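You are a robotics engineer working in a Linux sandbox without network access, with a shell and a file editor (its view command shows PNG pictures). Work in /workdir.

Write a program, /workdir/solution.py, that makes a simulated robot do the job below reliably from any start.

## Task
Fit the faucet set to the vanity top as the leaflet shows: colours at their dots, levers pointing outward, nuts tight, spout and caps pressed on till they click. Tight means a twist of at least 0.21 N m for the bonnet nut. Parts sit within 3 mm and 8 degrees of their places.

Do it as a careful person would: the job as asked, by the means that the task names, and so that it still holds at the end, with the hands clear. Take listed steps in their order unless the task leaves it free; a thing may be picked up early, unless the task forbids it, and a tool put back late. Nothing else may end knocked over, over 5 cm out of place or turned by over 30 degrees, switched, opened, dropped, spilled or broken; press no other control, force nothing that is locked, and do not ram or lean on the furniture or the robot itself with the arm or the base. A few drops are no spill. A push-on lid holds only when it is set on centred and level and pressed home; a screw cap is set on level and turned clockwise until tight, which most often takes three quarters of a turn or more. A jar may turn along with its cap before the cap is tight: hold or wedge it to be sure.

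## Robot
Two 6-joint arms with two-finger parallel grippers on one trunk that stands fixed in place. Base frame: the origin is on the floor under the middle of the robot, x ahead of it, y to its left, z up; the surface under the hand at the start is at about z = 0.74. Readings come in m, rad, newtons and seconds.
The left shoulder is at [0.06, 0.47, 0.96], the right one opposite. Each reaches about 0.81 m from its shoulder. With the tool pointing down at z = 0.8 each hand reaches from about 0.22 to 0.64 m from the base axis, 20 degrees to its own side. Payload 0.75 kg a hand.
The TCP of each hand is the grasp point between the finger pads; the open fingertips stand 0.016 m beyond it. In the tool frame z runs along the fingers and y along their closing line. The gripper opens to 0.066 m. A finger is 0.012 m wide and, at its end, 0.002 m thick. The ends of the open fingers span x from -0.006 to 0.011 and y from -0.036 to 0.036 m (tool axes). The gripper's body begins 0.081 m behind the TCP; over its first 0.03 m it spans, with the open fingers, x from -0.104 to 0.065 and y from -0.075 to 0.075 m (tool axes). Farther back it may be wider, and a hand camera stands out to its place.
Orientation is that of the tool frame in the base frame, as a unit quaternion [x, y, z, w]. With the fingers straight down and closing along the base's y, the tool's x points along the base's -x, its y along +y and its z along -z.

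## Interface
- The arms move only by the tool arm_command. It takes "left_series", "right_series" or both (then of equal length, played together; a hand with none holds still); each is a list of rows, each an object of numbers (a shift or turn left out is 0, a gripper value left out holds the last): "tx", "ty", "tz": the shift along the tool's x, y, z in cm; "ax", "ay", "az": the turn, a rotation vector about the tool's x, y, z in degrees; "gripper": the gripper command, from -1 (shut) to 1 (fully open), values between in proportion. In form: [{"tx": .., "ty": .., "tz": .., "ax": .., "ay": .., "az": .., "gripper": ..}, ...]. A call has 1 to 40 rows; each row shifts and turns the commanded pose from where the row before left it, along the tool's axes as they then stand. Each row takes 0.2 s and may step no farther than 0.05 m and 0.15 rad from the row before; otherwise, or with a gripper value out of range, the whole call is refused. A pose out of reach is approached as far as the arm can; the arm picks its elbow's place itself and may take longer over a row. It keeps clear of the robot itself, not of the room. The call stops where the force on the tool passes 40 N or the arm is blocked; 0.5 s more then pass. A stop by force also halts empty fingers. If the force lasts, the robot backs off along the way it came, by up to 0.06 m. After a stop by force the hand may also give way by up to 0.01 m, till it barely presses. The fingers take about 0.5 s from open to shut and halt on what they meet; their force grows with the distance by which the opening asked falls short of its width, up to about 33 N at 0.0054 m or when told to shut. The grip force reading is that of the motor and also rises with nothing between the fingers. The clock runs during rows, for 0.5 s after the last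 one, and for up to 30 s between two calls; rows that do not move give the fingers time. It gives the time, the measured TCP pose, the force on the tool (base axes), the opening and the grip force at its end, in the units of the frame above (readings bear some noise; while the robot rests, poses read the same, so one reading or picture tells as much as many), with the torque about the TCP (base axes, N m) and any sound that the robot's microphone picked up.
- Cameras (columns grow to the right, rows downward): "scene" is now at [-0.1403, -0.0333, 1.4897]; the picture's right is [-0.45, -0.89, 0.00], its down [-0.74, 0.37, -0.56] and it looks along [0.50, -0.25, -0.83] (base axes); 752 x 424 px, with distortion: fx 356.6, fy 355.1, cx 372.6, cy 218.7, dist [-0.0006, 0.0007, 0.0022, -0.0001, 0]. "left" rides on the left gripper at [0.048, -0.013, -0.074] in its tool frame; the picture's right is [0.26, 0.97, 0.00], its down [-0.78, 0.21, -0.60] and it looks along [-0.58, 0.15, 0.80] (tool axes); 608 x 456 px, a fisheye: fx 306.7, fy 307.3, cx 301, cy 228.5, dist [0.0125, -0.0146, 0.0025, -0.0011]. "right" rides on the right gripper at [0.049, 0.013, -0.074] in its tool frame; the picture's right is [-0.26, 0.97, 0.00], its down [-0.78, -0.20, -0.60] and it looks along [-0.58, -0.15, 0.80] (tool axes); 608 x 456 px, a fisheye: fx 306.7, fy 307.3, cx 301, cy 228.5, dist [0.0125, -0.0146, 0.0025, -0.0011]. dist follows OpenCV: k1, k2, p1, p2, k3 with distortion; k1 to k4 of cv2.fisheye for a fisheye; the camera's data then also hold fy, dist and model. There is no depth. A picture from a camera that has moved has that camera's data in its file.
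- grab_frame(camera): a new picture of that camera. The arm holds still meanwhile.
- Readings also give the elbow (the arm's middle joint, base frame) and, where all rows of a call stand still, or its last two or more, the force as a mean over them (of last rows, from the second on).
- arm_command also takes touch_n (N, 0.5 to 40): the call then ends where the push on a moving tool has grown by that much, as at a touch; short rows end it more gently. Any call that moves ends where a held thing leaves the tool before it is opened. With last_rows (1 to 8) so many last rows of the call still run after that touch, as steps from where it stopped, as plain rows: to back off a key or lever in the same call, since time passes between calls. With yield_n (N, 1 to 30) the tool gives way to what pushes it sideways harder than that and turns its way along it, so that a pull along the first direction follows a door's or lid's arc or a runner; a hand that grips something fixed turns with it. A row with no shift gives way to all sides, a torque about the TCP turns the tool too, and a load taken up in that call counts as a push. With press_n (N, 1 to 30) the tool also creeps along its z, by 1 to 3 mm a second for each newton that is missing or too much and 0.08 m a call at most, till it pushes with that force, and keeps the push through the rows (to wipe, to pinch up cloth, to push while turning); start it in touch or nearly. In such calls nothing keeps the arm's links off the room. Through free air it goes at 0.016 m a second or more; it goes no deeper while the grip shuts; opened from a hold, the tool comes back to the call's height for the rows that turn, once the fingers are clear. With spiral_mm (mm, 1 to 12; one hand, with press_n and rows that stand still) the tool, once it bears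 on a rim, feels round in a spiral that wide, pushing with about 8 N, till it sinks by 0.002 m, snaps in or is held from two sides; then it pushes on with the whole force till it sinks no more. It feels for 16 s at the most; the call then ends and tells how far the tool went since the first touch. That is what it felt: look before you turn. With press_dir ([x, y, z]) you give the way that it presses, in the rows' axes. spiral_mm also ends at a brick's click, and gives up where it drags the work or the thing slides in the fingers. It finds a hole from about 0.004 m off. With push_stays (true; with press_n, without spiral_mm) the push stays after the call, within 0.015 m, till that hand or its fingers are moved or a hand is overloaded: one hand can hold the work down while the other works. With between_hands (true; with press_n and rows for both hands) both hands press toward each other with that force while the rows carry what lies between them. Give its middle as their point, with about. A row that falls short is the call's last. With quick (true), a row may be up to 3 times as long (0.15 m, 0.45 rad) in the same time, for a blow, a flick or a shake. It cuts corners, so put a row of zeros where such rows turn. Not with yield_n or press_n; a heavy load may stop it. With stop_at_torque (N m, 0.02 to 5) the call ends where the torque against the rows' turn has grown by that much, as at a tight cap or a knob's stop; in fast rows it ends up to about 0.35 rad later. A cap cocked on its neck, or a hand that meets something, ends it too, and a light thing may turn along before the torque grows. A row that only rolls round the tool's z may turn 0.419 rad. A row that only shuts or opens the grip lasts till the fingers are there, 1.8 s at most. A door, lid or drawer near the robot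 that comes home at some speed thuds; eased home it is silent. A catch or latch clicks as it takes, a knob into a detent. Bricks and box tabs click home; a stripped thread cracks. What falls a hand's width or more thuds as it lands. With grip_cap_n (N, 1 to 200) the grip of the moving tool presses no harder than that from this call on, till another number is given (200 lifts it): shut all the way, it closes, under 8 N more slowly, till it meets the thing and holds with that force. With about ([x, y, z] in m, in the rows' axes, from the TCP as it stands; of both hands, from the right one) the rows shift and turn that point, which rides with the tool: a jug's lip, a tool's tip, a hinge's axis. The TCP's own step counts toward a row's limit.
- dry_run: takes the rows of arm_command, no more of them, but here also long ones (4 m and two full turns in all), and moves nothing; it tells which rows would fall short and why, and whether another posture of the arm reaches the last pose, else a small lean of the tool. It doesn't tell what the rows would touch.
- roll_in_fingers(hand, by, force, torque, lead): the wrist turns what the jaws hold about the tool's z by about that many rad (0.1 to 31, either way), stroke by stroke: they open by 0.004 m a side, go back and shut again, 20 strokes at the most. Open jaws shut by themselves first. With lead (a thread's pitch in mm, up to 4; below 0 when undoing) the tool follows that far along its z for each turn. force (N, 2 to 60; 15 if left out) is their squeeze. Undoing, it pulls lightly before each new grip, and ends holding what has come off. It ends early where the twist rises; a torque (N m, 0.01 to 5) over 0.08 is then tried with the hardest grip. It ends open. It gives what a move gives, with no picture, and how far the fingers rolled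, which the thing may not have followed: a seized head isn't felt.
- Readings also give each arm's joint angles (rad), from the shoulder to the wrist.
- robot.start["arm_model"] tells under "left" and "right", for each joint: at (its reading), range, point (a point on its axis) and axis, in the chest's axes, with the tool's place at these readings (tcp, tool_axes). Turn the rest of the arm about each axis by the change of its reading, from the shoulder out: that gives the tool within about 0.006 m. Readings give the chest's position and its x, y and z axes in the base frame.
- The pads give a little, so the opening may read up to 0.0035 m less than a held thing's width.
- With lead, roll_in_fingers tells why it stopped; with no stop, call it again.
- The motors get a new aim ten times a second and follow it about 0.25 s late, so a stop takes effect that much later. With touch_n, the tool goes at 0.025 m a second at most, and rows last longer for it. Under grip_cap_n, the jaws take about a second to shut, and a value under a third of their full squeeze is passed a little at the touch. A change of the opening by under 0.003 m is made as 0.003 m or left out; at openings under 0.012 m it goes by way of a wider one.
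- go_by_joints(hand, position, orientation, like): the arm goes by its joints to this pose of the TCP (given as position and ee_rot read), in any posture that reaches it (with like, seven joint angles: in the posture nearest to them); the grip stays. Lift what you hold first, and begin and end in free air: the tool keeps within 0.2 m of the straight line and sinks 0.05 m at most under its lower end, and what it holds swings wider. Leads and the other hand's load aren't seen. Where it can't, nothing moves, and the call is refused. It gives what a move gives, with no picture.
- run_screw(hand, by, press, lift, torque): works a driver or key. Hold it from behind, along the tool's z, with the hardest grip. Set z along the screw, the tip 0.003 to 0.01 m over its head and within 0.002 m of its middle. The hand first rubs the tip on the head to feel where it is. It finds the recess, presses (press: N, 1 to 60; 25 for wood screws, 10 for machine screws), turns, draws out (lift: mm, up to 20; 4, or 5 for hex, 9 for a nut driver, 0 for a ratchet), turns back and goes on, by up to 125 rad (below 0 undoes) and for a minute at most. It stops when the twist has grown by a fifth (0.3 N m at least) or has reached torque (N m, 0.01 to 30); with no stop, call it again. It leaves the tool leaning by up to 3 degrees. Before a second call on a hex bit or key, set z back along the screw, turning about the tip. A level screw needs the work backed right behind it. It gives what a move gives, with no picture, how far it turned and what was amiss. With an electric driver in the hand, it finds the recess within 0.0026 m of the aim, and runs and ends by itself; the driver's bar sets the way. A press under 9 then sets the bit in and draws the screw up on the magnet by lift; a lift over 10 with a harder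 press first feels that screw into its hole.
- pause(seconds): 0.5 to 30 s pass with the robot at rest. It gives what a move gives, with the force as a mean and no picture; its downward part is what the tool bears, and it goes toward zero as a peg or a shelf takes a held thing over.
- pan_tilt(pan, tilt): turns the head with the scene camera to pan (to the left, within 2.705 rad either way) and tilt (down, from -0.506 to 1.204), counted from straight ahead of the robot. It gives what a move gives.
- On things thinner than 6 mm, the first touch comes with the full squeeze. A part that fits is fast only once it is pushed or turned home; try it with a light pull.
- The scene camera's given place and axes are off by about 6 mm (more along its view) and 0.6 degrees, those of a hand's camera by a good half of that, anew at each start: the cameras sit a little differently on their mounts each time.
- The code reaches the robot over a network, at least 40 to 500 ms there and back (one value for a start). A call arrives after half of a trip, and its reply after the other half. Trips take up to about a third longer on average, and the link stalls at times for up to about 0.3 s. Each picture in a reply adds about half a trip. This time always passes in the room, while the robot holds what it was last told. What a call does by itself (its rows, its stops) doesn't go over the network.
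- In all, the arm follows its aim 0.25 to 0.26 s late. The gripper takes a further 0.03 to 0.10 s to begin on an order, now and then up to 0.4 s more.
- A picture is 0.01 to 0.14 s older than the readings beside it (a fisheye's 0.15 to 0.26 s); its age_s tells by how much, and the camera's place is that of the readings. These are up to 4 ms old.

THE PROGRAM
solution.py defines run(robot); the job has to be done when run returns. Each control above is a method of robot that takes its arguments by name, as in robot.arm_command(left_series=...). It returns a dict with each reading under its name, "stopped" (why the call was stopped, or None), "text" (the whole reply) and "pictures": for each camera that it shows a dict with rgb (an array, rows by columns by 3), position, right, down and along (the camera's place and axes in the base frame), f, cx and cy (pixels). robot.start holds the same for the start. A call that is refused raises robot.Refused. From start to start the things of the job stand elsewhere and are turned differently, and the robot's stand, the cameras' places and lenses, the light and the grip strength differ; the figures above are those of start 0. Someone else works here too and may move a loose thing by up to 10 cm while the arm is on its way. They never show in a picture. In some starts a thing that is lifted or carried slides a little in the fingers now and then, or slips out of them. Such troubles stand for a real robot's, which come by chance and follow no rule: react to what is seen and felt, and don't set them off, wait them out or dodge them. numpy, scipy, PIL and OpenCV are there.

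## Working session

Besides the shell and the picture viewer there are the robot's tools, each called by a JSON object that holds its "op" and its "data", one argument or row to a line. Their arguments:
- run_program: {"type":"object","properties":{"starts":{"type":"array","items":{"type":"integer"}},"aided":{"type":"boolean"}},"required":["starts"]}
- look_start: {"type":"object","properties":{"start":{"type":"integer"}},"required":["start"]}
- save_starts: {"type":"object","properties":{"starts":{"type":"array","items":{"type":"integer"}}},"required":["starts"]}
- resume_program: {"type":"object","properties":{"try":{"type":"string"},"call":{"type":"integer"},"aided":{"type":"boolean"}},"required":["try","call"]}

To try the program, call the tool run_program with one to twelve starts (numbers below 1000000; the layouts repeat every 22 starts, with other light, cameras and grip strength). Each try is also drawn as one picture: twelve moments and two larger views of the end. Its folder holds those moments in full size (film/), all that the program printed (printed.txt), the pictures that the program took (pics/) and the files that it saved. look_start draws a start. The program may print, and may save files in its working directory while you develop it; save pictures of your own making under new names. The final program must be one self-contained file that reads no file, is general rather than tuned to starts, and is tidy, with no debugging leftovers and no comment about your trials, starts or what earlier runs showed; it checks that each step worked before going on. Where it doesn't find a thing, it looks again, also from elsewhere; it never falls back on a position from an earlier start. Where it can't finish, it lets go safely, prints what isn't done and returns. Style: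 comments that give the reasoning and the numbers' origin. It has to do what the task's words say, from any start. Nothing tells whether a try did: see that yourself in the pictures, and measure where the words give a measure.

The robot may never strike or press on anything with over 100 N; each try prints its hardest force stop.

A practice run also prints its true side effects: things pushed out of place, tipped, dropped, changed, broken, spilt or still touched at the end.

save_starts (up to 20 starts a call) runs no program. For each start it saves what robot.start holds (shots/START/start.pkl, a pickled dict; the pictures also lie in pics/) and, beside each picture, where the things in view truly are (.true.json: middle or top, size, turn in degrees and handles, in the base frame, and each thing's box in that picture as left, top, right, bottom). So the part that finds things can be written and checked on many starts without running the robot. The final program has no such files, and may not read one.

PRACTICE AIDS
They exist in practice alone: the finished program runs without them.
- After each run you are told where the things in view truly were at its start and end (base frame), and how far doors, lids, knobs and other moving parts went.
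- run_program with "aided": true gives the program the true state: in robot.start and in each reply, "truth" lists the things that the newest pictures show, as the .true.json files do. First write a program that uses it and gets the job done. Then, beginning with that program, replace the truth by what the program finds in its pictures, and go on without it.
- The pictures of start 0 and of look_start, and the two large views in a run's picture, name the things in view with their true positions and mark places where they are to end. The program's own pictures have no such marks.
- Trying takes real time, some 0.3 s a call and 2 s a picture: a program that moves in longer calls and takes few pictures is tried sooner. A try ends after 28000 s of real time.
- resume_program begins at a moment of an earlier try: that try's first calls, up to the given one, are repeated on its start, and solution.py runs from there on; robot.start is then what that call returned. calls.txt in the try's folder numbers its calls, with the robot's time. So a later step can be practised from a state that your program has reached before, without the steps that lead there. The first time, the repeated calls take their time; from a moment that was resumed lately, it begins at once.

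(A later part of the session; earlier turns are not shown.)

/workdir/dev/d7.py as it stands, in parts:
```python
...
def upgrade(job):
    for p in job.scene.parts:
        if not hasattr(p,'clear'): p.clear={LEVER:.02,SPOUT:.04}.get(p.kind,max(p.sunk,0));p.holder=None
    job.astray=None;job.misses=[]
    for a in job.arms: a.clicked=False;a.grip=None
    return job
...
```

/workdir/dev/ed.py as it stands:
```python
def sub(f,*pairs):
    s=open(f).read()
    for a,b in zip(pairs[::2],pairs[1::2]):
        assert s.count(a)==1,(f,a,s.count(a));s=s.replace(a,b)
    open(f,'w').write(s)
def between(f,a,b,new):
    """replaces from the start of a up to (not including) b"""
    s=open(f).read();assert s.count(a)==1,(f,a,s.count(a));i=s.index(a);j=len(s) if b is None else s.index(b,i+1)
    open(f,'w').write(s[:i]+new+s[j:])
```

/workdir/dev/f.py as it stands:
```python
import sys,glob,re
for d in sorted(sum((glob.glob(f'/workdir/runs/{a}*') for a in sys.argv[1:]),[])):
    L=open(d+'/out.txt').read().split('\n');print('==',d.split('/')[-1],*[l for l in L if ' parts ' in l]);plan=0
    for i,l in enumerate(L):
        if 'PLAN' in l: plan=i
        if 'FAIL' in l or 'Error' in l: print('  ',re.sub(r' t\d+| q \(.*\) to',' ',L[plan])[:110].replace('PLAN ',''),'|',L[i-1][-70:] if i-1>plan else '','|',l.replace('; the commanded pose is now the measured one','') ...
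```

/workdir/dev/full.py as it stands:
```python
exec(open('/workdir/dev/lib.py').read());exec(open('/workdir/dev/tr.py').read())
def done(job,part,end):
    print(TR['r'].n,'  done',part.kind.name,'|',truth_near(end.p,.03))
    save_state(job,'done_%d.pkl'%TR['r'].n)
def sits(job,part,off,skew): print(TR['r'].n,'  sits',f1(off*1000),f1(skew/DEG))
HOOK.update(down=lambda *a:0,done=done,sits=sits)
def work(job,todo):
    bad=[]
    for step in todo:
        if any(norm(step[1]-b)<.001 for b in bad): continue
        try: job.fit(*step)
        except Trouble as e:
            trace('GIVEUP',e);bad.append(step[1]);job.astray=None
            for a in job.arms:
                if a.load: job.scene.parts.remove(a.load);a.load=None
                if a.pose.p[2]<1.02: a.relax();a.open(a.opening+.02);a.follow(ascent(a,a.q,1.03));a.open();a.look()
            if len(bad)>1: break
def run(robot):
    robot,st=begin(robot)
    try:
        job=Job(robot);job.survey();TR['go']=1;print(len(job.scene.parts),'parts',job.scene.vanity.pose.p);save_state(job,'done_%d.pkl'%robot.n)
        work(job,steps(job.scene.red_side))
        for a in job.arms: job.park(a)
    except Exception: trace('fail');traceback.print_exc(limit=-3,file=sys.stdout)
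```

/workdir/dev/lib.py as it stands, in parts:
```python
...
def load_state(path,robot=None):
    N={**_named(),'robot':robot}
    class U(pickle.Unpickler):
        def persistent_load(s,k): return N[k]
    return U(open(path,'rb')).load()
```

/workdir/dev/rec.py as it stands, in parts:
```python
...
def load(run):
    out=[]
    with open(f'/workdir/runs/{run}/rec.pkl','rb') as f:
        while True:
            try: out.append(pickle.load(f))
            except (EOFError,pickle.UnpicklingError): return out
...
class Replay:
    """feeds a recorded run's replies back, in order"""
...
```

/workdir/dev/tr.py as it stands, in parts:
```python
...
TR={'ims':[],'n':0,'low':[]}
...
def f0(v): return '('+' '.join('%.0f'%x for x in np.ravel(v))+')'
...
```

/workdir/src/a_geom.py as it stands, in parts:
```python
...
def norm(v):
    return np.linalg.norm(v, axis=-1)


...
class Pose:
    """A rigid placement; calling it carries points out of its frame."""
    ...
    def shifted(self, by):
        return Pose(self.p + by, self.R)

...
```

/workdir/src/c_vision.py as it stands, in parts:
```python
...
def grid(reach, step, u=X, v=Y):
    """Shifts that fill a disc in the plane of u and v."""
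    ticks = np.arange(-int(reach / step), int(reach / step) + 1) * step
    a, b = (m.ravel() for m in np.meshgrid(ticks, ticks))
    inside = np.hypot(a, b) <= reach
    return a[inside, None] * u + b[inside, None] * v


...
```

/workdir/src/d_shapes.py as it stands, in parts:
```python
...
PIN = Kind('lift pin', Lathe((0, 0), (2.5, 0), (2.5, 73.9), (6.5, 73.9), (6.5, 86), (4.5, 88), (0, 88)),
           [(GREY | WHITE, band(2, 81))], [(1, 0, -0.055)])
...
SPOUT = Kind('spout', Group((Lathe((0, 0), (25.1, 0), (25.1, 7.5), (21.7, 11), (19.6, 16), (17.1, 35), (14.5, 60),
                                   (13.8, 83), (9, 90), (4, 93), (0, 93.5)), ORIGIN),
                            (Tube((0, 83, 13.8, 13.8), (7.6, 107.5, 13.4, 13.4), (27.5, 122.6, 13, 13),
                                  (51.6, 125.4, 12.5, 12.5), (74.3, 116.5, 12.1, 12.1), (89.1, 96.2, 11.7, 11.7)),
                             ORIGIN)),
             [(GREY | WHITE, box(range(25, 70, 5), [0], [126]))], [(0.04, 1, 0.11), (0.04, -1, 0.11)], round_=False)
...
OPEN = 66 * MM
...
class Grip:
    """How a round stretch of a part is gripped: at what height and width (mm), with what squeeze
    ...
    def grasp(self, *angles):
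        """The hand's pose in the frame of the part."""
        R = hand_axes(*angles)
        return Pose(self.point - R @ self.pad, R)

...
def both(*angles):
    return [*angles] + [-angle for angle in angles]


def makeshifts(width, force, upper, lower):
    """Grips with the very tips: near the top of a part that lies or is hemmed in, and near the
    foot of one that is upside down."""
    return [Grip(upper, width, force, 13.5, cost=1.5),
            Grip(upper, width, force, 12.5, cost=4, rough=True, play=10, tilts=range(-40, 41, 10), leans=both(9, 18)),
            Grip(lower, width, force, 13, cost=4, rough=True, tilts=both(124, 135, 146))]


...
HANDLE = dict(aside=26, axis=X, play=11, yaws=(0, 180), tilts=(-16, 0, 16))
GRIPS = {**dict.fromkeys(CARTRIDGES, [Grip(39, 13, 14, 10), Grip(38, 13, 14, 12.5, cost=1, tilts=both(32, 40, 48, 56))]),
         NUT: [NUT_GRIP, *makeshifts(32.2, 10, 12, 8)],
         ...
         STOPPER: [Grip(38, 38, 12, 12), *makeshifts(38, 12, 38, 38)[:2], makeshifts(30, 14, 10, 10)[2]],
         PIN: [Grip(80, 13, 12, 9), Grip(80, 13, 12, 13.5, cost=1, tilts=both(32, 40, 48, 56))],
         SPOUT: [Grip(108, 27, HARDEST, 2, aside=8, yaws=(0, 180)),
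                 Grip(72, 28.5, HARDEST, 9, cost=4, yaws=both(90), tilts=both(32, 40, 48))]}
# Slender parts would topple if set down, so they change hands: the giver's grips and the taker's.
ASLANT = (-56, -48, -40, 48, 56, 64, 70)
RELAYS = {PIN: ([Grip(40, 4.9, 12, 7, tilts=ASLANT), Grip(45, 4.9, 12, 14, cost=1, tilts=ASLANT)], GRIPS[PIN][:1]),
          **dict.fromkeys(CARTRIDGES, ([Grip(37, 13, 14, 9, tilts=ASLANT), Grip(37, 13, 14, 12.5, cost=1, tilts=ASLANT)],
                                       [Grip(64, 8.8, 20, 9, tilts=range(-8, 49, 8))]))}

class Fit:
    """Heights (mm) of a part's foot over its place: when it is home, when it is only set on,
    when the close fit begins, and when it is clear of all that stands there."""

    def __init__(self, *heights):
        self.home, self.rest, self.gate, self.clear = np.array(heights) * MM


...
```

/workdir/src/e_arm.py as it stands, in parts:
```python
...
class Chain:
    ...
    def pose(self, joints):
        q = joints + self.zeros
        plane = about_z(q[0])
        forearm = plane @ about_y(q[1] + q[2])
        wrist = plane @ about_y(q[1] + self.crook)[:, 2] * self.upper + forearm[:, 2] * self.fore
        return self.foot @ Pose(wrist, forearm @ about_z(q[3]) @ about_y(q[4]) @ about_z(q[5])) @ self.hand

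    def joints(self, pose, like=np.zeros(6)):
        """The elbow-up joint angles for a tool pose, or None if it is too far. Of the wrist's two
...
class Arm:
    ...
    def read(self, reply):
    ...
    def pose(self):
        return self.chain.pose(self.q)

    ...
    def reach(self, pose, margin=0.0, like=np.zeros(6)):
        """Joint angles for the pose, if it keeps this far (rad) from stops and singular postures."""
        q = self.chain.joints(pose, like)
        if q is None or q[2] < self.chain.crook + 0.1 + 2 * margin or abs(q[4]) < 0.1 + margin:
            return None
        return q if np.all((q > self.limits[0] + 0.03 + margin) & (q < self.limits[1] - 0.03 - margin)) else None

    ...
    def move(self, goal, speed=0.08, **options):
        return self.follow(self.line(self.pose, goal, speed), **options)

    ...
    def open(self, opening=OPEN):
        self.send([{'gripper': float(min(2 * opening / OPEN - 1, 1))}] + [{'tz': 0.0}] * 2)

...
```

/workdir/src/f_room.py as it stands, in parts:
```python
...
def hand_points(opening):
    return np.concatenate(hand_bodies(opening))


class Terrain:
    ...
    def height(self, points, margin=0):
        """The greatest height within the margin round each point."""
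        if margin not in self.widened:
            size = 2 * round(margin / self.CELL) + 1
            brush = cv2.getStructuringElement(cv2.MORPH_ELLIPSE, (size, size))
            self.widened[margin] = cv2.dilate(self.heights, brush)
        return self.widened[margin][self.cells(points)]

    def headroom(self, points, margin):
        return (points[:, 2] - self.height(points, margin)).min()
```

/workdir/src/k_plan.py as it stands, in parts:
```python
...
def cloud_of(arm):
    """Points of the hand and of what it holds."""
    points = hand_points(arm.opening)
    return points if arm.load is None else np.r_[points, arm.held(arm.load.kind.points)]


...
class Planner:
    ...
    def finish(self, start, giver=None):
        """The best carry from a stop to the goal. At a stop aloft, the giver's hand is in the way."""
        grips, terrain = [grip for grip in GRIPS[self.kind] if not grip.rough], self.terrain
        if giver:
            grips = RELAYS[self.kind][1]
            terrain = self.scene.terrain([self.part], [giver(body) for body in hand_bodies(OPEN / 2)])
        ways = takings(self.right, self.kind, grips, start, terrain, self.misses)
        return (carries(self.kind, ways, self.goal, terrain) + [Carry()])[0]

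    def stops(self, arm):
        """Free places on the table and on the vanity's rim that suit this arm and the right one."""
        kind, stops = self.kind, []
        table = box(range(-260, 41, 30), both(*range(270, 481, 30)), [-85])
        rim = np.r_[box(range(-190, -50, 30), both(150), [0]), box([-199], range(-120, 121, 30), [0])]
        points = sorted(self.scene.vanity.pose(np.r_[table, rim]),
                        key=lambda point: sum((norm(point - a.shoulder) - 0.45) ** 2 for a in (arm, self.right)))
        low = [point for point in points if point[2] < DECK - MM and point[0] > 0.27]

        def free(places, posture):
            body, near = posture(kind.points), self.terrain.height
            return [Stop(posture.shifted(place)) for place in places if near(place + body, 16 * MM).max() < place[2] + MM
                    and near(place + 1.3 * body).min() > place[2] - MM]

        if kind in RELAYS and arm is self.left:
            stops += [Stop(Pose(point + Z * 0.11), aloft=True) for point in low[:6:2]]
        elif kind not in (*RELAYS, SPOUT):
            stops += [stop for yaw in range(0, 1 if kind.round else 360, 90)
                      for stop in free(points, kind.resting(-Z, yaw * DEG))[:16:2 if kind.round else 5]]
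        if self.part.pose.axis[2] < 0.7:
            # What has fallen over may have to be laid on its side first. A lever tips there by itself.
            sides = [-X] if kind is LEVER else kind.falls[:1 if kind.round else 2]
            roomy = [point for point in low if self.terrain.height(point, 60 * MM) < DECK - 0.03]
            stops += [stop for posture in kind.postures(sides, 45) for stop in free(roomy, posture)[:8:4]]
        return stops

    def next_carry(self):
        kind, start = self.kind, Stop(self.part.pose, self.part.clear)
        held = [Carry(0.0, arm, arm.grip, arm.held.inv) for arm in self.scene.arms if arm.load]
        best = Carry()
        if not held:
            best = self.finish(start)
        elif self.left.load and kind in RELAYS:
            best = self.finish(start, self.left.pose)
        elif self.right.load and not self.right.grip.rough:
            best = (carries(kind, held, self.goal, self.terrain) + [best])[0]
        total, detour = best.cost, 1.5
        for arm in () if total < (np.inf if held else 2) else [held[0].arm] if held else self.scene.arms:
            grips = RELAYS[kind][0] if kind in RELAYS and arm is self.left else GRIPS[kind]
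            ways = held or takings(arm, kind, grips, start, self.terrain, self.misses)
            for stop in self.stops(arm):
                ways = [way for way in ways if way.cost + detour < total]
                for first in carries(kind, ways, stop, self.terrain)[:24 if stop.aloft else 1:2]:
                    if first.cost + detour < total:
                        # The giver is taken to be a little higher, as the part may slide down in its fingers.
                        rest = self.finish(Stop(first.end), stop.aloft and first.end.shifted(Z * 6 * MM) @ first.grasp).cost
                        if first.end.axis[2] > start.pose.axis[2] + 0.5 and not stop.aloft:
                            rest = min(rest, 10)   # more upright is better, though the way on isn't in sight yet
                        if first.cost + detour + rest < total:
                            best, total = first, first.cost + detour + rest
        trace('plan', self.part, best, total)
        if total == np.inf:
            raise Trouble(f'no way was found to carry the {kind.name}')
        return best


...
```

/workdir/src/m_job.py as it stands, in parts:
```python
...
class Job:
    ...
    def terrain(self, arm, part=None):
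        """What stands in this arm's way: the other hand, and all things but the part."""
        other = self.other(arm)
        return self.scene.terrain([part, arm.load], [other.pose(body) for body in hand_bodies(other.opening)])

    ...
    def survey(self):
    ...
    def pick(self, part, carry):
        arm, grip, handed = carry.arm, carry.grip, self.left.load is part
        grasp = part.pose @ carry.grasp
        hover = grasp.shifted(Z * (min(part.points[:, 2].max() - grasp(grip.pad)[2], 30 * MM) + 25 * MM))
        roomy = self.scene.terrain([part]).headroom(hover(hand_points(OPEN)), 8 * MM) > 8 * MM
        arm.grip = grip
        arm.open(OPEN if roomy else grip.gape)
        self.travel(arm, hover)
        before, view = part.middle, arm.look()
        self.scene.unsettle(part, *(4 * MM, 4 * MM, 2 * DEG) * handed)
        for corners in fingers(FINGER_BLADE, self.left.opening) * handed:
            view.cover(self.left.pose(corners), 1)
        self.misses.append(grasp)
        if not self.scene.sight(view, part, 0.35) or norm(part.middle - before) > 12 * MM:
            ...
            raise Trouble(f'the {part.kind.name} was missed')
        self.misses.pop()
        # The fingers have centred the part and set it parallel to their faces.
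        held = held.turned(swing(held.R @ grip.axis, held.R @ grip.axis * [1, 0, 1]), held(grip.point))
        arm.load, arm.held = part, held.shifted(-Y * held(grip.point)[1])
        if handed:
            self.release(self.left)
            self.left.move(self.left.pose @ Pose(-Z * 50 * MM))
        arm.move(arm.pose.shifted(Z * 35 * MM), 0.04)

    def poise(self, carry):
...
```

```bash
cd /workdir; tail -n 12 runs/024_start2/out.txt; grep -n "def first\|HandView" -r src | head
```

```text
16   fail
Traceback (most recent call last):
  File "/workdir/src/g_world.py", line 161, in find_vanity
    if self.sight_vanity(first):
       ~~~~~~~~~~~~~~~~~^^^^^^^
  File "/workdir/src/g_world.py", line 189, in sight_vanity
    vanity, shape = self.vanity, self.exposed(self.vanity)
                                 ~~~~~~~~~~~~^^^^^^^^^^^^^
  File "/workdir/src/g_world.py", line 183, in exposed
    others = [self.vanity] * (thing.pose.p[2] > TABLE + 0.05) + [part for part in self.parts if part.fitted]
             ~~~~~~~~~~~~~~^~~~~~~~~~~~~~~~~~~~~~~~~~~~~~~~~~
TypeError: can't multiply sequence by non-int of type 'numpy.bool'
src/e_arm.py:283:        return HandView(self, *self.snap())
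src/e_arm.py:286:class HandView(View):
src/m_job.py:61:            views += [HandView(arm, *snap) for snap in snaps]
```

```bash
cd /workdir; python3 - <<'E'
import sys;sys.path.insert(0,'dev')
from ed import *
sub('src/g_world.py','[self.vanity] * (thing.pose.p[2] > TABLE + 0.05)','[self.vanity] * int(thing.pose.p[2] > TABLE + 0.05)')
E
cat > dev/h1.py <<'E'
exec(open('/workdir/dev/full.py').read())
import time
r=rec.Replay(sys.argv[1]);TR['r']=r;os.chdir('/tmp')
job=Job(r);job.survey();print(len(job.scene.parts),time.process_time(),r.n)
for p in job.scene.parts: print(p.kind.name,f0(p.pose.p*1000),end='; ')
E
python3 dev/h1.py 022_start6
```

```text
37   leaflet (58.7) (270.0 40.0 -85.0) (-0.1)
19 19.133636029 37
peg board (506 -558 740); lever (482 -482 757); lever (560 -499 757); spout (532 -626 758); drilled block (536 87 740); red cartridge (560 32 746); lift pin (537 87 746); blue cartridge (514 142 746); red cap (236 -636 740); blue cap (421 57 740); bonnet nut (420 -2 740); bonnet nut (357 -492 740); base ring (323 55 740); base ring (308 146 740); base ring (291 -529 740); handle bell (409 130 740); handle bell (344 -618 740); drain stopper (329 -717 740); seal sleeve (243 25 740); 
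```

{"op": "run_program", "data": {
  "starts": [2,5],
  "aided": true
}}

```text
start 2: the program ran to its end; ended at 111 s after 43 calls; force stops 0; side effects: none; picture: runs/025_start2/film.png
truly, at the start (base frame, m): red-banded cartridge middle [0.591, 0.159, 0.782], turned -96.0 degrees; handle bell middle [0.485, 0.221, 0.763], turned -115.0 degrees; faucet lever middle [0.537, -0.482, 0.766], turned -64.0 degrees; blue-banded cartridge middle [0.603, 0.278, 0.782], turned -96.0 degrees; handle bell middle [0.351, -0.522, 0.763], turned -95.0 degrees; faucet lever middle [0.609, -0.446, 0.766], turned -64.0 degrees; base ring middle [0.302, 0.107, 0.744], turned -103.0 degrees; base ring middle [0.398, -0.407, 0.744], turned -107.0 degrees; base ring middle [0.322, 0.25, 0.744], turned -88.0 degrees; seal sleeve middle [0.394, 0.144, 0.749], turned -53.0 degrees; lift pin middle [0.597, 0.219, 0.79], turned -96.0 degrees; drain stopper middle [0.334, -0.603, 0.762], turned -122.0 degrees; bonnet nut middle [0.42, 0.086, 0.749], turned -94.0 degrees; red index cap middle [0.355, -0.466, 0.747], turned -76.0 degrees; bonnet nut middle [0.42, -0.48, 0.749], turned -67.0 degrees; blue index cap middle [0.49, 0.286, 0.747], turned -96.0 degrees
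truly, at the end (base frame, m): red-banded cartridge middle [0.591, 0.159, 0.782], turned -96.0 degrees; handle bell middle [0.485, 0.221, 0.763], turned -115.0 degrees; faucet lever middle [0.537, -0.482, 0.766], turned -64.0 degrees; blue-banded cartridge middle [0.603, 0.278, 0.782], turned -96.0 degrees; handle bell middle [0.351, -0.522, 0.763], turned -95.0 degrees; faucet lever middle [0.609, -0.446, 0.766], turned -64.0 degrees; base ring middle [0.302, 0.107, 0.744], turned -103.0 degrees; base ring middle [0.398, -0.407, 0.744], turned -107.0 degrees; base ring middle [0.322, 0.25, 0.744], turned -88.0 degrees; seal sleeve middle [0.394, 0.144, 0.749], turned -53.0 degrees; lift pin middle [0.597, 0.219, 0.79], turned -96.0 degrees; drain stopper middle [0.334, -0.603, 0.762], turned -122.0 degrees; bonnet nut middle [0.42, 0.086, 0.749], turned -94.0 degrees; red index cap middle [0.355, -0.466, 0.747], turned -76.0 degrees; bonnet nut middle [0.42, -0.48, 0.749], turned -67.0 degrees; blue index cap middle [0.49, 0.286, 0.747], turned -96.0 degrees

start 5: the program ran to its end; ended at 178 s after 73 calls; force stops 0; side effects: none; picture: runs/025_start5/film.png
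truly, at the start (base frame, m): red-banded cartridge middle [0.525, 0.124, 0.782], turned -81.0 degrees; handle bell middle [0.414, 0.23, 0.763], turned -95.0 degrees; faucet lever middle [0.524, -0.441, 0.766], turned -85.0 degrees; blue-banded cartridge middle [0.506, 0.243, 0.782], turned -81.0 degrees; handle bell middle [0.433, -0.549, 0.763], turned -111.0 degrees; faucet lever middle [0.604, -0.434, 0.766], turned -85.0 degrees; base ring middle [0.333, 0.094, 0.744], turned -87.0 degrees; base ring middle [0.267, -0.452, 0.744], turned -95.0 degrees; base ring middle [0.272, 0.241, 0.744], turned -90.0 degrees; seal sleeve middle [0.24, 0.108, 0.749], turned -125.0 degrees; lift pin middle [0.515, 0.184, 0.79], turned -81.0 degrees; drain stopper middle [0.332, -0.623, 0.762], turned -112.0 degrees; bonnet nut middle [0.399, 0.138, 0.749], turned -59.0 degrees; red index cap middle [0.36, -0.536, 0.747], turned -64.0 degrees; bonnet nut middle [0.357, -0.394, 0.749], turned -118.0 degrees; blue index cap middle [0.313, 0.168, 0.747], turned -110.0 degrees
truly, at the end (base frame, m): red-banded cartridge middle [0.525, 0.124, 0.782], turned -81.0 degrees; handle bell middle [0.414, 0.23, 0.763], turned -95.0 degrees; faucet lever middle [0.524, -0.441, 0.766], turned -85.0 degrees; blue-banded cartridge middle [0.507, 0.243, 0.782], turned -81.0 degrees; handle bell middle [0.433, -0.549, 0.763], turned -111.0 degrees; faucet lever middle [0.604, -0.434, 0.766], turned -85.0 degrees; base ring middle [0.333, 0.094, 0.744], turned -87.0 degrees; base ring middle [0.267, -0.452, 0.744], turned -95.0 degrees; base ring middle [0.272, 0.241, 0.744], turned -90.0 degrees; seal sleeve middle [0.24, 0.108, 0.749], turned -125.0 degrees; lift pin middle [0.515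, 0.183, 0.79], turned -81.0 degrees; drain stopper middle [0.332, -0.623, 0.762], turned -112.0 degrees; bonnet nut middle [0.399, 0.138, 0.749], turned -59.0 degrees; red index cap middle [0.36, -0.536, 0.747], turned -64.0 degrees; bonnet nut middle [0.357, -0.394, 0.749], turned -118.0 degrees; blue index cap middle [0.313, 0.168, 0.747], turned -110.0 degrees
```

```bash
cd /workdir; python3 dev/f.py 025; tail -n 12 runs/025_start2/out.txt
```

```text
== 025_start2 19 parts [ 0.48 -0.14  0.83]
   37 red cartridge (593 167 745) cost (inf)   |  | 37  no way was found to carry the red cartridge
   37 red cartridge (593 167 745) cost (inf)   |  | 37  no way was found to carry the red cartridge
   37 red cartridge (593 167 745) cost (inf)   |  | 37  no way was found to carry the red cartridge
   37 red cartridge (593 167 745) cost (inf)   |  | 37  no way was found to carry the red cartridge
   37 red cartridge (593 167 745) cost (inf)   |  | 37  no way was found to carry the red cartridge
   37 red cartridge (593 167 745) cost (inf)   |  | 37  no way was found to carry the red cartridge
   37 red cartridge (593 167 745) cost (inf)   |  | 37  no way was found to carry the red cartridge
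   37 red cartridge (593 167 745) cost (inf)   |  | 37  no way was found to carry the red cartridge
   37 red cartridge (593 167 745) cost (inf)   |  | 37  no way was found to carry the red cartridge
   42 blue cartridge (606 287 746) cost (inf)   |  | 42  no way was found to carry the blue cartridge
   42 blue cartridge (606 287 746) cost (inf)   |  | 42  no way was found to carry the blue cartridge
   42 blue cartridge (606 287 746) cost (inf)   |  | 42  no way was found to carry the blue cartridge
   42 blue cartridge (606 287 746) cost (inf)   |  | 42  no way was found to carry the blue cartridge
   42 blue cartridge (606 287 746) cost (inf)   |  | 42  no way was found to carry the blue cartridge
   42 blue cartridge (606 287 746) cost (inf)   |  | 42  no way was found to carry the blue cartridge
   42 blue cartridge (606 287 746) cost (inf)   |  | 42  no way was found to carry the blue cartridge
   42 blue cartridge (606 287 746) cost (inf)   |  | 42  no way was found to carry the blue cartridge
   42 blue cartridge (606 287 746) cost (inf)   |  | 42  no way was found to carry the blue cartridge
== 025_start5 19 parts [ 0.48 -0.15  0.83]
   37 red cartridge (526 128 746) cost (inf)   |  | 37  no way was found to carry the red cartridge
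   37 red cartridge (526 128 746) cost (inf)   |  | 37  no way was found to carry the red cartridge
   37 red cartridge (526 128 746) cost (inf)   |  | 37  no way was found to carry the red cartridge
   37 red cartridge (526 128 746) cost (inf)   |  | 37  no way was found to carry the red cartridge
   37 red cartridge (526 128 746) cost (inf)   |  | 37  no way was found to carry the red cartridge
   37 red cartridge (526 128 746) cost (inf)   |  | 37  no way was found to carry the red cartridge
   37 red cartridge (526 128 746) cost (inf)   |  | 37  no way was found to carry the red cartridge
   37 red cartridge (526 128 746) cost (inf)   |  | 37  no way was found to carry the red cartridge
   37 red cartridge (526 128 746) cost (inf)   |  | 37  no way was found to carry the red cartridge
   42 blue cartridge (507 246 746) cost (7.9)  left g0 tilt -48/0  (339 123 850) | 52   ease (-0.5 0.3 -1.4)1 53   shut 19.9 of 13.0 12.6 | 53  the blue cartridge was missed
   55 blue cartridge (506 245 746) cost (8.3)  left g0 tilt -48/0  (339 123 850) | 64   ease (0.4 -0.5 -0.2)1 65   shut 19.9 of 13.0 12.0 | 65  the blue cartridge was missed
   67 blue cartridge (510 245 746) cost (inf)   |  | 67  no way was found to carry the blue cartridge
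   67 blue cartridge (510 245 746) cost (inf)   |  | 67  no way was found to carry the blue cartridge
   67 blue cartridge (510 245 746) cost (inf)   |  | 67  no way was found to carry the blue cartridge
   67 blue cartridge (510 245 746) cost (inf)   |  | 67  no way was found to carry the blue cartridge
   67 blue cartridge (510 245 746) cost (inf)   |  | 67  no way was found to carry the blue cartridge
   67 blue cartridge (510 245 746) cost (inf)   |  | 67  no way was found to carry the blue cartridge
   67 blue cartridge (510 245 746) cost (inf)   |  | 67  no way was found to carry the blue cartridge
42   FAIL no way was found to carry the blue cartridge
42 PLAN blue cartridge (606 287 746) cost (inf) t48 
42   FAIL no way was found to carry the blue cartridge
42 PLAN blue cartridge (606 287 746) cost (inf) t49 
42   FAIL no way was found to carry the blue cartridge
42 PLAN blue cartridge (606 287 746) cost (inf) t52 
42   FAIL no way was found to carry the blue cartridge
42 PLAN blue cartridge (606 287 746) cost (inf) t54 
42   FAIL no way was found to carry the blue cartridge
42 PLAN blue cartridge (606 287 746) cost (inf) t55 
42   FAIL no way was found to carry the blue cartridge
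42   GIVEUP no way was found to carry the blue cartridge
```

```bash
cd /workdir; python3 - <<'E'
import pickle
T=pickle.load(open('dev/truth.pkl','rb'))
print(type(T),len(T));t=T[0];print(t if not isinstance(t,dict) else t.items())
E
grep -l truth.pkl dev/*.py; grep -h "PLAN.*cartridge\|PLAN lift" runs/022*/out.txt | cut -c1-170 | head -50
```

```text
<class 'dict'> 24
[{'name': 'red-banded cartridge', 'centre': [0.458, -0.014, 0.782], 'size': [0.021, 0.021, 0.073], 'yaw': -122.0, 'tilt': 0, 'foot_top_z': [0.746, 0.819]}, {'name': 'handle bell', 'centre': [0.362, 0.064, 0.763], 'size': [0.051, 0.051, 0.046], 'yaw': -74.0, 'tilt': 0, 'foot_top_z': [0.74, 0.786], 'box': [215, 70, 265, 118]}, {'name': 'faucet lever', 'centre': [0.528, -0.6, 0.766], 'size': [0.084, 0.024, 0.016], 'yaw': -97.0, 'tilt': 2, 'foot_top_z': [0.756, 0.775]}, {'name': 'blue-banded cartridge', 'centre': [0.522, 0.088, 0.782], 'size': [0.021, 0.021, 0.073], 'yaw': -122.0, 'tilt': 0, 'foot_top_z': [0.746, 0.819], 'box': [227, 220, 246, 254]}, {'name': 'handle bell', 'centre': [0.34, -0.662, 0.763], 'size': [0.051, 0.051, 0.046], 'yaw': -75.0, 'tilt': 0, 'foot_top_z': [0.74, 0.786]}, {'name': 'faucet lever', 'centre': [0.607, -0.61, 0.766], 'size': [0.084, 0.024, 0.016], 'yaw': -97.0, 'tilt': 2, 'foot_top_z': [0.756, 0.775]}, {'name': 'base ring', 'centre': [0.238, -0.037, 0.744], 'size': [0.053, 0.053, 0.008], 'yaw': -73.0, 'tilt': 0, 'foot_top_z': [0.74, 0.748], 'box': [138, -52, 205, 7]}, {'name': 'base ring', 'centre': [0.294, -0.549, 0.744], 'size': [0.053, 0.053, 0.008], 'yaw': -91.0, 'tilt': 0, 'foot_top_z': [0.74, 0.748]}, {'name': 'base ring', 'centre': [0.23, 0.096, 0.744], 'size': [0.053, 0.053, 0.008], 'yaw': -101.0, 'tilt': 0, 'foot_top_z': [0.74, 0.748], 'box': [269, -38, 325, 9]}, {'name':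 'seal sleeve', 'centre': [0.294, 0.074, 0.749], 'size': [0.024, 0.024, 0.018], 'yaw': -76.0, 'tilt': 0, 'foot_top_z': [0.74, 0.758], 'box': [248, 24, 274, 48]}, {'name': 'lift pin', 'centre': [0.49, 0.037, 0.79], 'size': [0.013, 0.013, 0.088], 'yaw': -122.0, 'tilt': 0, 'foot_top_z': [0.746, 0.834], 'box': [180, 195, 202, 234]}, {'name': 'drain stopper', 'centre': [0.342, -0.769, 0.762], 'size': [0.038, 0.038, 0.045], 'yaw': -77.0, 'tilt': 0, 'foot_top_z': [0.74, 0.785]}, {'name': 'bonnet nut', 'centre': [0.362, -0.069, 0.749], 'size': [0.032, 0.032, 0.018], 'yaw': -70.0, 'tilt': 0, 'foot_top_z': [0.74, 0.758], 'box': [112, 63, 149, 98]}, {'name': 'red index cap', 'centre': [0.235, -0.691, 0.747], 'size': [0.018, 0.018, 0.014], 'yaw': -88.0, 'tilt': 0, 'foot_top_z': [0.74, 0.753]}, {'name': 'blue index cap', 'centre': [0.334, 0.164, 0.747], 'size': [0.018, 0.018, 0.014], 'yaw': -57.0, 'tilt': 0, 'foot_top_z': [0.74, 0.753], 'box': [326, 82, 345, 100]}, {'name': 'faucet spout', 'centre': [0.557, -0.704, 0.829], 'size': [0.05, 0.126, 0.142], 'yaw': -97.0, 'tilt': 0, 'foot_top_z': [0.758, 0.9]}]
dev/a2.py
dev/a7.py
dev/b3.py
dev/b4.py
dev/d6.py
dev/v1.py
37 PLAN red cartridge (629 117 746) cost (6.3) t19 left tilt -56 q (-0.8 1.1 1.1 1.3 0.8 1.3) (-0.7 0.8 1.2 -0.8 1.7 -0.9) to (293 67 850)
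58   ease (0.3 -0.4 -0.4)1 58 PLAN red cartridge (294 67 854) cost (2.2) t20 right tilt -16 q (1.2 0.6 1.1 -0.0 1.1 -2.9) (0.6 0.7 1.0 0.3 1.1 2.4) to (523 -103 831)
94 PLAN blue cartridge (611 236 746) cost (6.0) t23 left tilt -56 q (-0.1 1.0 1.2 -1.2 1.0 -1.1) (-0.7 0.8 1.2 -0.8 1.7 -0.9) to (293 67 850)
112   ease (-0.6 -0.3 0.6)1 112 PLAN blue cartridge (293 67 855) cost (3.8) t24 right tilt -16 q (1.2 0.6 1.1 -0.0 1.1 -2.9) (0.4 0.7 1.1 -0.1 1.5 -0.9) to (522 -306 831)
878 PLAN lift pin (619 177 746) cost (5.6) t55 left tilt -56 q (-0.2 1.1 1.1 -1.2 1.0 -1.3) (-0.6 0.8 1.1 -0.9 1.7 -1.0) to (353 67 850)
896   ease (-0.1 -0.7 -0.0)2 896 PLAN lift pin (353 66 854) cost (0.8) t56 right tilt 24 q (1.1 0.6 1.1 0.1 1.0 -0.0) (0.5 0.5 1.4 0.1 0.8 -0.1) to (561 -204 825)
37 PLAN red cartridge (534 -4 746) cost (6.4) t20 left tilt 70 q (-0.8 1.0 1.5 -0.1 -0.5 0.1) (-0.9 0.3 2.5 0.2 -0.8 -0.1) to (281 81 850)
55   ease (-0.7 -0.3 0.0)0 55 PLAN red cartridge (280 81 854) cost (0.8) t21 right tilt 16 q (1.1 0.7 0.9 0.2 1.3 -0.7) (0.7 0.5 1.4 -0.0 0.9 0.1) to (481 -147 831)
68 PLAN blue cartridge (591 102 746) cost (5.8) t23 left tilt -56 q (-0.3 1.1 1.0 -1.2 1.0 -1.3) (-0.8 0.9 1.1 -0.9 1.7 -1.0) to (281 21 850)
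158 PLAN lift pin (562 49 746) cost (2.1) t27 right tilt 40 q (0.8 1.1 0.7 0.0 0.7 -0.1) (0.5 0.2 1.9 -0.5 0.3 0.6) to (521 -249 825)
37 PLAN red cartridge (547 34 746) cost (2.3) t19 right tilt 40 q (0.9 1.1 0.7 -0.6 0.8 0.9) (0.8 0.4 1.8 -0.9 0.5 1.2) to (482 -148 831)
70 PLAN blue cartridge (600 142 746) cost (5.9) t21 left tilt -56 q (-0.3 1.1 1.0 -1.2 1.0 -1.2) (-0.7 0.8 1.2 -1.0 1.6 -1.1) to (312 21 850)
89   ease (-0.5 0.3 0.8)1 89 PLAN blue cartridge (312 21 855) cost (3.5) t22 right tilt 0 q (1.1 0.8 0.8 0.0 1.6 0.5) (0.3 0.4 1.6 0.0 1.2 0.0) to (482 -351 831)
750 PLAN lift pin (573 88 746) cost (5.3) t45 left tilt -56 q (-0.9 1.1 1.0 1.1 1.1 1.3) (-1.4 0.9 1.0 0.8 1.8 1.0) to (282 20 850)
770   ease (-0.1 -0.1 -1.0)1 770 PLAN lift pin (282 20 853) cost (0.6) t46 right tilt 0 q (1.1 0.7 0.9 0.0 1.6 0.5) (0.4 0.6 1.2 0.0 1.4 -0.1) to (521 -249 825)
37 PLAN red cartridge (529 71 746) cost (2.8) t19 right tilt 48 q (1.0 1.1 0.9 -0.8 0.4 0.8) (0.4 0.8 1.2 0.8 1.4 -2.1) to (476 -143 831)
77 PLAN blue cartridge (525 191 746) cost (5.6) t22 left tilt -56 q (-0.2 1.1 0.9 -0.9 1.5 -1.0) (-0.8 0.8 1.1 -0.9 1.6 -1.0) to (275 24 850)
494 PLAN lift pin (526 131 746) cost (4.8) t38 left tilt -48 q (-0.4 1.0 1.2 -1.0 1.1 -1.2) (-0.8 0.7 1.2 -0.8 1.4 -1.1) to (305 24 850)
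37 PLAN red cartridge (587 -161 746) cost (0.5) t19 right tilt 16 q (0.5 0.9 1.1 -0.0 0.9 0.0) (0.5 0.3 1.8 0.0 0.7 -0.0) to (476 -244 831)
69 PLAN blue cartridge (558 -44 746) cost (0.9) t20 right tilt 24 q (0.7 1.0 0.9 -0.1 0.8 0.3) (0.1 0.1 2.1 -0.0 0.5 0.1) to (477 -447 831)
803 PLAN lift pin (572 -103 746) cost (0.6) t43 right tilt 24 q (0.6 0.8 1.1 -0.1 0.8 0.2) (0.3 0.2 1.8 0.0 0.6 -0.0) to (516 -346 825)
37 PLAN red cartridge (569 39 746) cost (2.0) t19 right tilt 40 q (0.8 1.1 0.7 -0.0 0.5 -0.0) (0.4 0.4 1.7 0.8 0.5 -1.3) to (527 -198 831)
69 PLAN blue cartridge (623 147 746) cost (5.9) t23 left tilt -56 q (-0.3 1.0 1.1 -1.3 0.8 -1.3) (-0.7 0.8 1.1 -1.0 1.6 -1.1) to (298 2 850)
88   ease (-0.7 0.1 0.3)1 88 PLAN blue cartridge (297 2 854) cost (1.0) t24 right tilt 8 q (1.2 0.6 1.2 -0.1 1.2 0.6) (0.2 0.4 1.6 -0.0 1.0 -0.0) to (526 -401 831)
563 PLAN lift pin (595 93 746) cost (5.4) t44 left tilt -56 q (-0.4 1.0 1.2 -1.4 0.7 -1.3) (-1.4 0.8 1.2 0.9 1.5 1.1) to (298 2 850)
582   ease (-0.2 1.1 0.9)1 582 PLAN lift pin (298 3 855) cost (0.6) t45 right tilt 0 q (1.1 0.7 1.0 -0.1 1.5 0.9) (0.3 0.7 1.0 -0.1 1.4 0.2) to (565 -300 825)
37 PLAN red cartridge (560 32 746) cost (6.7) t21 left tilt -56 q (-0.9 1.0 1.2 1.4 0.7 1.3) (-0.8 0.9 1.1 -0.9 1.7 -1.0) to (275 21 850)
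57   ease (-0.5 0.1 0.8)-0 57 PLAN red cartridge (274 21 855) cost (2.1) t22 right tilt -24 q (1.1 0.4 1.5 0.1 0.8 2.7) (0.5 0.6 1.2 0.4 1.3 1.4) to (474 -148 831)
96 PLAN blue cartridge (514 142 746) cost (5.6) t24 left tilt -56 q (-0.3 1.1 1.0 -1.0 1.4 -1.1) (-0.8 0.9 1.1 -0.9 1.7 -1.0) to (275 21 850)
114   ease (-0.6 0.4 -0.7)1 114 PLAN blue cartridge (274 21 853) cost (1.1) t25 right tilt 8 q (1.2 0.6 1.1 -0.1 1.3 0.9) (0.3 0.3 1.8 -0.0 0.9 0.0) to (474 -351 831)
851 PLAN lift pin (537 87 746) cost (2.6) t48 right tilt 48 q (0.9 1.1 0.8 0.1 0.4 -0.2) (0.2 0.8 1.1 0.7 1.6 -2.0) to (513 -249 825)
37 PLAN red cartridge (549 -40 746) cost (0.7) t18 right tilt 24 q (0.7 1.0 0.9 0.0 0.8 0.0) (0.6 0.2 1.9 -0.1 0.5 0.2) to (426 -201 831)
70 PLAN blue cartridge (561 80 746) cost (5.7) t22 left tilt -56 q (-0.4 1.1 1.0 -1.1 1.1 -1.3) (-0.8 0.9 1.0 -1.0 1.5 -1.2) to (287 -32 850)
88   ease (-0.2 1.5 -1.7)-0 88 PLAN blue cartridge (286 -30 852) cost (inf) t22 
309 PLAN lift pin (555 20 746) cost (1.7) t28 right tilt 40 q (0.8 1.0 0.9 -0.1 0.6 0.2) (0.5 0.1 2.1 -0.9 0.4 1.3) to (465 -302 825)
```

```bash
cd /workdir; cat dev/d6.py; ls dev/*.pkl; python3 - <<'E'
import pickle,glob,re,numpy as np
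T=pickle.load(open('dev/truth.pkl','rb'))
np.set_printoptions(precision=3,suppress=True)
print({k:len(v) for k,v in T.items()})
for f in sorted(glob.glob('runs/02[125]*/out.txt')):
    s=int(f.split('start')[1].split('/')[0]);m=re.search(r'parts \[(.*)\]',open(f).read())
    if not m: continue
    v=np.array(m.group(1).split(),float)[:2]
    P=np.array([t['centre'][:2] for t in T[s] if any(k in t['name'] for k in('pin','bell','cap','sleeve','stopper','lever'))])
    print(s,v,len(P),v-P.mean(0))
E
```

```text
exec(open('/workdir/dev/lib.py').read())
TT=pickle.load(open('dev/truth.pkl','rb'))
job=load_state('dev/job_011_start18.pkl');print(job.right.build, job.right.limits)
R,L=np.array([.06,-.47]),np.array([.06,.47])
for s in range(22):
    d={}
    for t in TT[s]: d.setdefault(t['name'],[]).append(np.array(t['centre'][:2]))
    pin=d.get('lift pin',d.get('drilled block',[np.zeros(2)]))[0]
    print(s,'pin',pin,'R %.2f L %.2f'%(norm(pin-R),norm(pin-L)),[k for k in d if 'van' in k],'spout',['%.2f'%norm(x-R) for x in d.get('faucet spout',[])],'lev',['%.2f'%norm(x-R) for x in d.get('faucet lever',[])])
dev/ba_007_start0.pkl
dev/ba_007_start22.pkl
dev/hand021.pkl
dev/job_011_start12.pkl
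dev/job_011_start18.pkl
dev/job_021_start0.pkl
dev/job_021_start1.pkl
dev/job_021_start18.pkl
dev/job_021_start4.pkl
dev/mounts.pkl
dev/obs022.pkl
dev/poses0.pkl
dev/truth.pkl
{0: 16, 1: 16, 2: 16, 3: 16, 4: 16, 5: 16, 6: 16, 7: 16, 8: 15, 9: 16, 10: 16, 11: 16, 12: 16, 13: 16, 14: 16, 15: 16, 16: 16, 17: 16, 18: 16, 19: 16, 20: 16, 21: 16, 22: 16, 23: 16}
0 [ 0.42 -0.3 ] 9 [0.028 0.033]
1 [ 0.52 -0.2 ] 9 [0.035 0.035]
18 [ 0.48 -0.35] 8 [0.099 0.025]
4 [ 0.57 -0.26] 9 [ 0.047 -0.012]
1 [ 0.52 -0.2 ] 9 [0.035 0.035]
10 [ 0.48 -0.25] 9 [0.056 0.039]
13 [ 0.48 -0.25] 9 [0.045 0.037]
15 [ 0.48 -0.25] 9 [0.054 0.029]
16 [ 0.48 -0.35] 8 [0.016 0.013]
3 [ 0.53 -0.3 ] 9 [0.074 0.054]
6 [ 0.47 -0.25] 9 [0.072 0.052]
8 [ 0.43 -0.3 ] 8 [0.056 0.007]
2 [ 0.48 -0.14] 9 [0.019 0.043]
5 [ 0.48 -0.15] 9 [0.065 0.06 ]
```

```bash
cd /workdir; cat > dev/h2.py <<'E'
exec(open('/workdir/dev/d7.py').read().split("if __name__")[0])
job=upgrade(load_state('dev/job_021_start0.pkl'));S=job.scene;arm=job.right
nut=min((p for p in S.parts if p.kind is NUT),key=lambda p:p.pose.p[0]);print(nut.pose.p*1000,S.vanity.pose(CORNERS)*1000,arm.limits)
def boxdist(P,B):
    lo,hi=B.min(0),B.max(0);d=np.maximum(lo-P,P-hi);return (norm(np.maximum(d,0))+np.minimum(d.max(1),0)).min()
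slab=box((-228,52),(-210,210),(-40,0));res=[]
g=Grip(12,32.2,10,12.5,play=10);cloud=hand_points(g.gape)
for yaw in range(0,360,5):
  for tilt in range(-60,61,5):
    for lean in range(-30,31,5):
        h=Pose(nut.pose.p)@g.grasp(yaw*DEG,tilt*DEG,lean*DEG);P=h(cloud)
        t=P[:,2].min()-TABLE
        if t<0: continue
        a,b=boxdist(P,STAND),boxdist(S.vanity.pose.inv(P),slab)
        if min(a,b)<-.004: continue
        q=arm.chain.joints(h)
        res.append((min(a,b),yaw,tilt,lean,t,q,arm.reach(h) is not None))
res.sort(key=lambda r:-r[0])
for r in res[:25]: print('%.1f'%(r[0]*1000),r[1:4],'%.1f'%(r[4]*1000),r[5],r[6])
E
python3 dev/h2.py
```

```text
[ 203.63 -527.44  739.94] [[ 474.03  -88.82  822.5 ]
 [ 194.23  -88.9   822.5 ]
 [ 194.36 -509.7   822.5 ]
 [ 474.16 -509.62  822.5 ]] [[-3.05 -1.82  0.03 -3.05 -1.83 -3.05]
 [ 3.05  1.22  3.11  3.05  2.2   3.05]]
6.9 (150, 55, -15) 1.1 [-0.62  0.67  2.17  0.18  1.26  3.04] False
6.6 (125, 55, 5) 3.2 [-0.62  0.66  2.18  0.19  1.24 -3.  ] True
6.5 (120, 55, 10) 2.1 [-0.61  0.66  2.17  0.18  1.25 -2.94] True
6.5 (115, 55, 15) 1.1 [-0.6   0.67  2.16  0.17  1.26 -2.89] True
6.2 (115, 50, 15) 0.9 [-0.59  0.62  2.21  0.16  1.19 -2.85] True
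5.9 (130, 55, 0) 4.2 [-0.63  0.65  2.19  0.19  1.23 -3.06] False
5.9 (145, 55, -10) 2.1 [-0.61  0.66  2.17  0.17  1.25  3.09] False
5.6 (120, 50, 10) 2.0 [-0.6   0.6   2.23  0.17  1.17 -2.92] True
5.4 (145, 55, -15) 1.1 [-0.67  0.67  2.18  0.22  1.25  3.05] False
5.4 (135, 55, 0) 4.2 [-0.59  0.66  2.17  0.16  1.24 -3.07] False
5.4 (120, 55, 15) 1.1 [-0.56  0.68  2.15  0.14  1.27 -2.9 ] True
5.4 (150, 50, -15) 0.9 [-0.62  0.61  2.22  0.19  1.18  3.01] True
5.3 (140, 55, -5) 3.2 [-0.6   0.66  2.17  0.17  1.24  3.15] False
5.1 (130, 55, 5) 3.2 [-0.58  0.66  2.17  0.15  1.25 -3.01] True
4.9 (135, 55, -5) 3.2 [-0.64  0.66  2.19  0.2   1.23 -3.12] False
4.8 (125, 55, 10) 2.1 [-0.57  0.67  2.16  0.14  1.26 -2.96] True
4.4 (155, 55, -15) 1.1 [-0.57  0.68  2.16  0.14  1.27  3.03] False
4.4 (140, 55, -10) 2.1 [-0.66  0.66  2.19  0.21  1.24  3.1 ] False
4.2 (145, 50, -10) 2.0 [-0.61  0.6   2.23  0.18  1.17  3.08] False
3.8 (115, 45, 15) 0.7 [-0.57  0.56  2.26  0.15  1.11 -2.81] True
3.8 (110, 55, 15) 1.1 [-0.65  0.67  2.18  0.21  1.25 -2.88] True
3.7 (150, 45, -15) 0.7 [-0.63  0.55  2.28  0.2   1.1   2.98] True
3.5 (125, 50, 5) 3.2 [-0.61  0.6   2.24  0.18  1.16 -2.99] True
3.4 (285, -40, -25) 1.1 [-0.53  0.57  2.25  0.11  1.11  0.53] True
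3.4 (150, 55, -10) 2.1 [-0.56  0.67  2.16  0.14  1.26  3.08] False
```

```bash
cd /workdir; python3 - <<'E'
import sys;sys.path.insert(0,'dev')
from ed import *
sub('src/d_shapes.py',"""play=10, tilts=range(-40, 41, 10), leans=both(9, 18)),""",
"""play=10, tilts=(0, *both(20, 35, 45), 55),
                 leans=(0, *both(8, 16))),""",
"""[Grip(39, 13, 14, 10), Grip(38, 13, 14, 12.5, cost=1, tilts=both(32, 40, 48, 56))]""",
"""[Grip(39, 13, 14, 10), Grip(58, 8.8, 20, 9, cost=1)]""",
"""Grip(80, 13, 12, 13.5, cost=1, tilts""","""Grip(80, 13, 12, 13.5, cost=3, tilts""")
between('src/d_shapes.py','# Slender parts would','class Fit','''# The pin can't stand by itself, so it changes hands; the left one then holds it by its rod.
PASSING = [Grip(height, 4.9, 12, 8, cost=(height - 40) / 8, tilts=(-56, -48, 48, 56, 64, 70)) for height in (40, 48)]


''')
sub('src/k_plan.py',"""            grips = RELAYS[self.kind][1]
""","",
"if kind in RELAYS and arm is self.left:\n            stops","if kind is PIN and arm is self.left:\n            stops",
"elif kind not in (*RELAYS, SPOUT):","elif kind not in (PIN, SPOUT):",
"elif self.left.load and kind in RELAYS:","elif self.left.load and kind is PIN:",
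"RELAYS[kind][0] if kind in RELAYS and arm is self.left","PASSING if kind is PIN and arm is self.left")
sub('src/f_room.py',"""self.height(points, margin)).min()
""","""self.height(points, margin)).min()

    def leeway(self, points):
        \"\"\"The least shift aside that takes the points well away from all walls, if there is one.\"\"\"
        shifts = sorted(grid(20 * MM, 4 * MM), key=norm)
        return next((shift for shift in shifts if self.headroom(points + shift, 12 * MM) > 0), ORIGIN)
""")
sub('src/m_job.py',"""        roomy = self.scene.terrain([part]).headroom(hover(hand_points(OPEN)), 8 * MM) > 8 * MM
""","""        terrain = self.scene.terrain([part])
        hover = hover.shifted(terrain.leeway(hover(hand_points(grip.gape))))
        roomy = terrain.headroom(hover(hand_points(OPEN)), 8 * MM) > 8 * MM
""",
"""        arm.move(arm.pose.shifted(Z * 35 * MM), 0.04)
""","""        lifted = arm.pose.shifted(Z * 35 * MM)
        arm.move(lifted.shifted(terrain.leeway(lifted(cloud_of(arm))) * (part.clear == 0)), 0.04)
""")
E
mkdir -p dev/st; for s in 0 1 4 18; do cp dev/job_021_start$s.pkl dev/st/$s.pkl; done; for s in 3 6 8 10 13 15 16; do cp runs/022_start$s/done_37.pkl dev/st/$s.pkl; done;  for s in 2 5; do cp runs/025_start$s/done_37.pkl dev/st/$s.pkl; done
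(C=4 python3 dev/d7.py dev/st/{0,1,2,3,4,5}.pkl > /tmp/a.txt 2>&1 &  C=4 python3 dev/d7.py dev/st/{6,8,10,13,15,16,18}.pkl > /tmp/b.txt 2>&1; wait); cat /tmp/a.txt /tmp/b.txt | cut -c1-170
```

```text
dev/st/0.pkl
0 PLAN bonnet nut (204 -527 740) cost (inf) t5 
no way was found to carry the bonnet nut
dev/st/1.pkl
0 PLAN lift pin (619 177 746) cost (5.5) t42 left g0 tilt -48/0 q (-0.7 1.0 1.1 1.0 0.9 1.4) (-0.7 0.6 1.4 -0.8 1.5 -1.0) to (293 67 850)
0 PLAN lift pin (293 67 850) cost (1.5) t42 right g0 tilt 24/0 q (1.2 0.6 1.1 -0.2 1.1 0.8) (0.5 0.5 1.4 0.1 0.8 -0.1) to (561 -204 825)
dev/st/2.pkl
0 PLAN lift pin (599 227 746) cost (6.0) t71 left g0 tilt -48/0 q (-0.6 0.9 1.4 1.0 0.8 1.3) (-0.6 0.4 1.8 -1.0 1.3 -1.0) to (280 125 850)
0 PLAN lift pin (280 125 850) cost (1.9) t71 right g0 tilt 32/0 q (1.3 0.7 1.0 -0.3 0.9 0.6) (0.6 0.4 1.6 -0.1 0.6 0.1) to (521 -143 825)
dev/st/3.pkl
0 PLAN lift pin (595 93 746) cost (5.6) t86 left g0 tilt -48/0 q (-0.8 1.0 1.1 1.0 0.7 1.6) (-0.7 0.7 1.2 -0.8 1.5 -1.1) to (298 32 850)
0 PLAN lift pin (298 32 850) cost (1.5) t86 right g0 tilt 24/0 q (1.2 0.5 1.3 -0.4 1.0 0.9) (0.3 0.4 1.6 0.1 0.7 -0.2) to (565 -300 825)
dev/st/4.pkl
0 PLAN lift pin (644 124 746) cost (5.6) t114 left g0 tilt -48/0 q (-0.7 1.0 1.1 1.0 0.5 1.7) (-0.7 0.7 1.2 -0.9 1.3 -1.3) to (344 15 850)
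0 PLAN lift pin (344 15 850) cost (1.5) t114 right g0 tilt 24/0 q (1.1 0.5 1.3 -0.1 0.9 0.4) (0.4 0.6 1.2 0.0 0.9 0.2) to (611 -257 825)
dev/st/5.pkl
0 PLAN lift pin (516 187 746) cost (6.5) t133 left g0 tilt -48/0 q (-0.2 1.0 1.2 -0.9 1.3 -1.1) (-0.5 0.6 1.4 -0.8 1.6 -0.9) to (339 123 850)
0 PLAN lift pin (339 123 850) cost (2.6) t134 right g0 tilt 40/0 q (1.3 0.8 0.9 -0.6 1.0 1.0) (0.6 0.4 1.7 0.4 0.4 -0.5) to (518 -147 825)
dev/st/6.pkl
dev/st/8.pkl
min() iterable argument is empty
dev/st/10.pkl
dev/st/13.pkl
0 PLAN lift pin (572 88 746) cost (5.6) t42 left g0 tilt -48/0 q (-0.4 1.0 1.0 -1.0 0.9 -1.5) (-0.8 0.6 1.5 -0.9 1.3 -1.1) to (282 20 850)
0 PLAN lift pin (282 20 850) cost (1.5) t42 right g0 tilt 24/0 q (1.2 0.4 1.5 -0.2 0.9 0.5) (0.4 0.3 1.7 0.1 0.7 -0.1) to (521 -249 825)
dev/st/15.pkl
0 PLAN lift pin (526 131 746) cost (5.5) t63 left g0 tilt -48/0 q (-0.4 1.0 1.2 -1.0 1.1 -1.2) (-0.8 0.8 1.2 -0.8 1.5 -1.1) to (305 24 850)
0 PLAN lift pin (305 24 850) cost (1.5) t63 right g0 tilt 24/0 q (1.2 0.5 1.3 -0.4 1.0 0.7) (0.5 0.3 1.7 -0.0 0.7 -0.2) to (516 -245 825)
dev/st/16.pkl
dev/st/18.pkl
```

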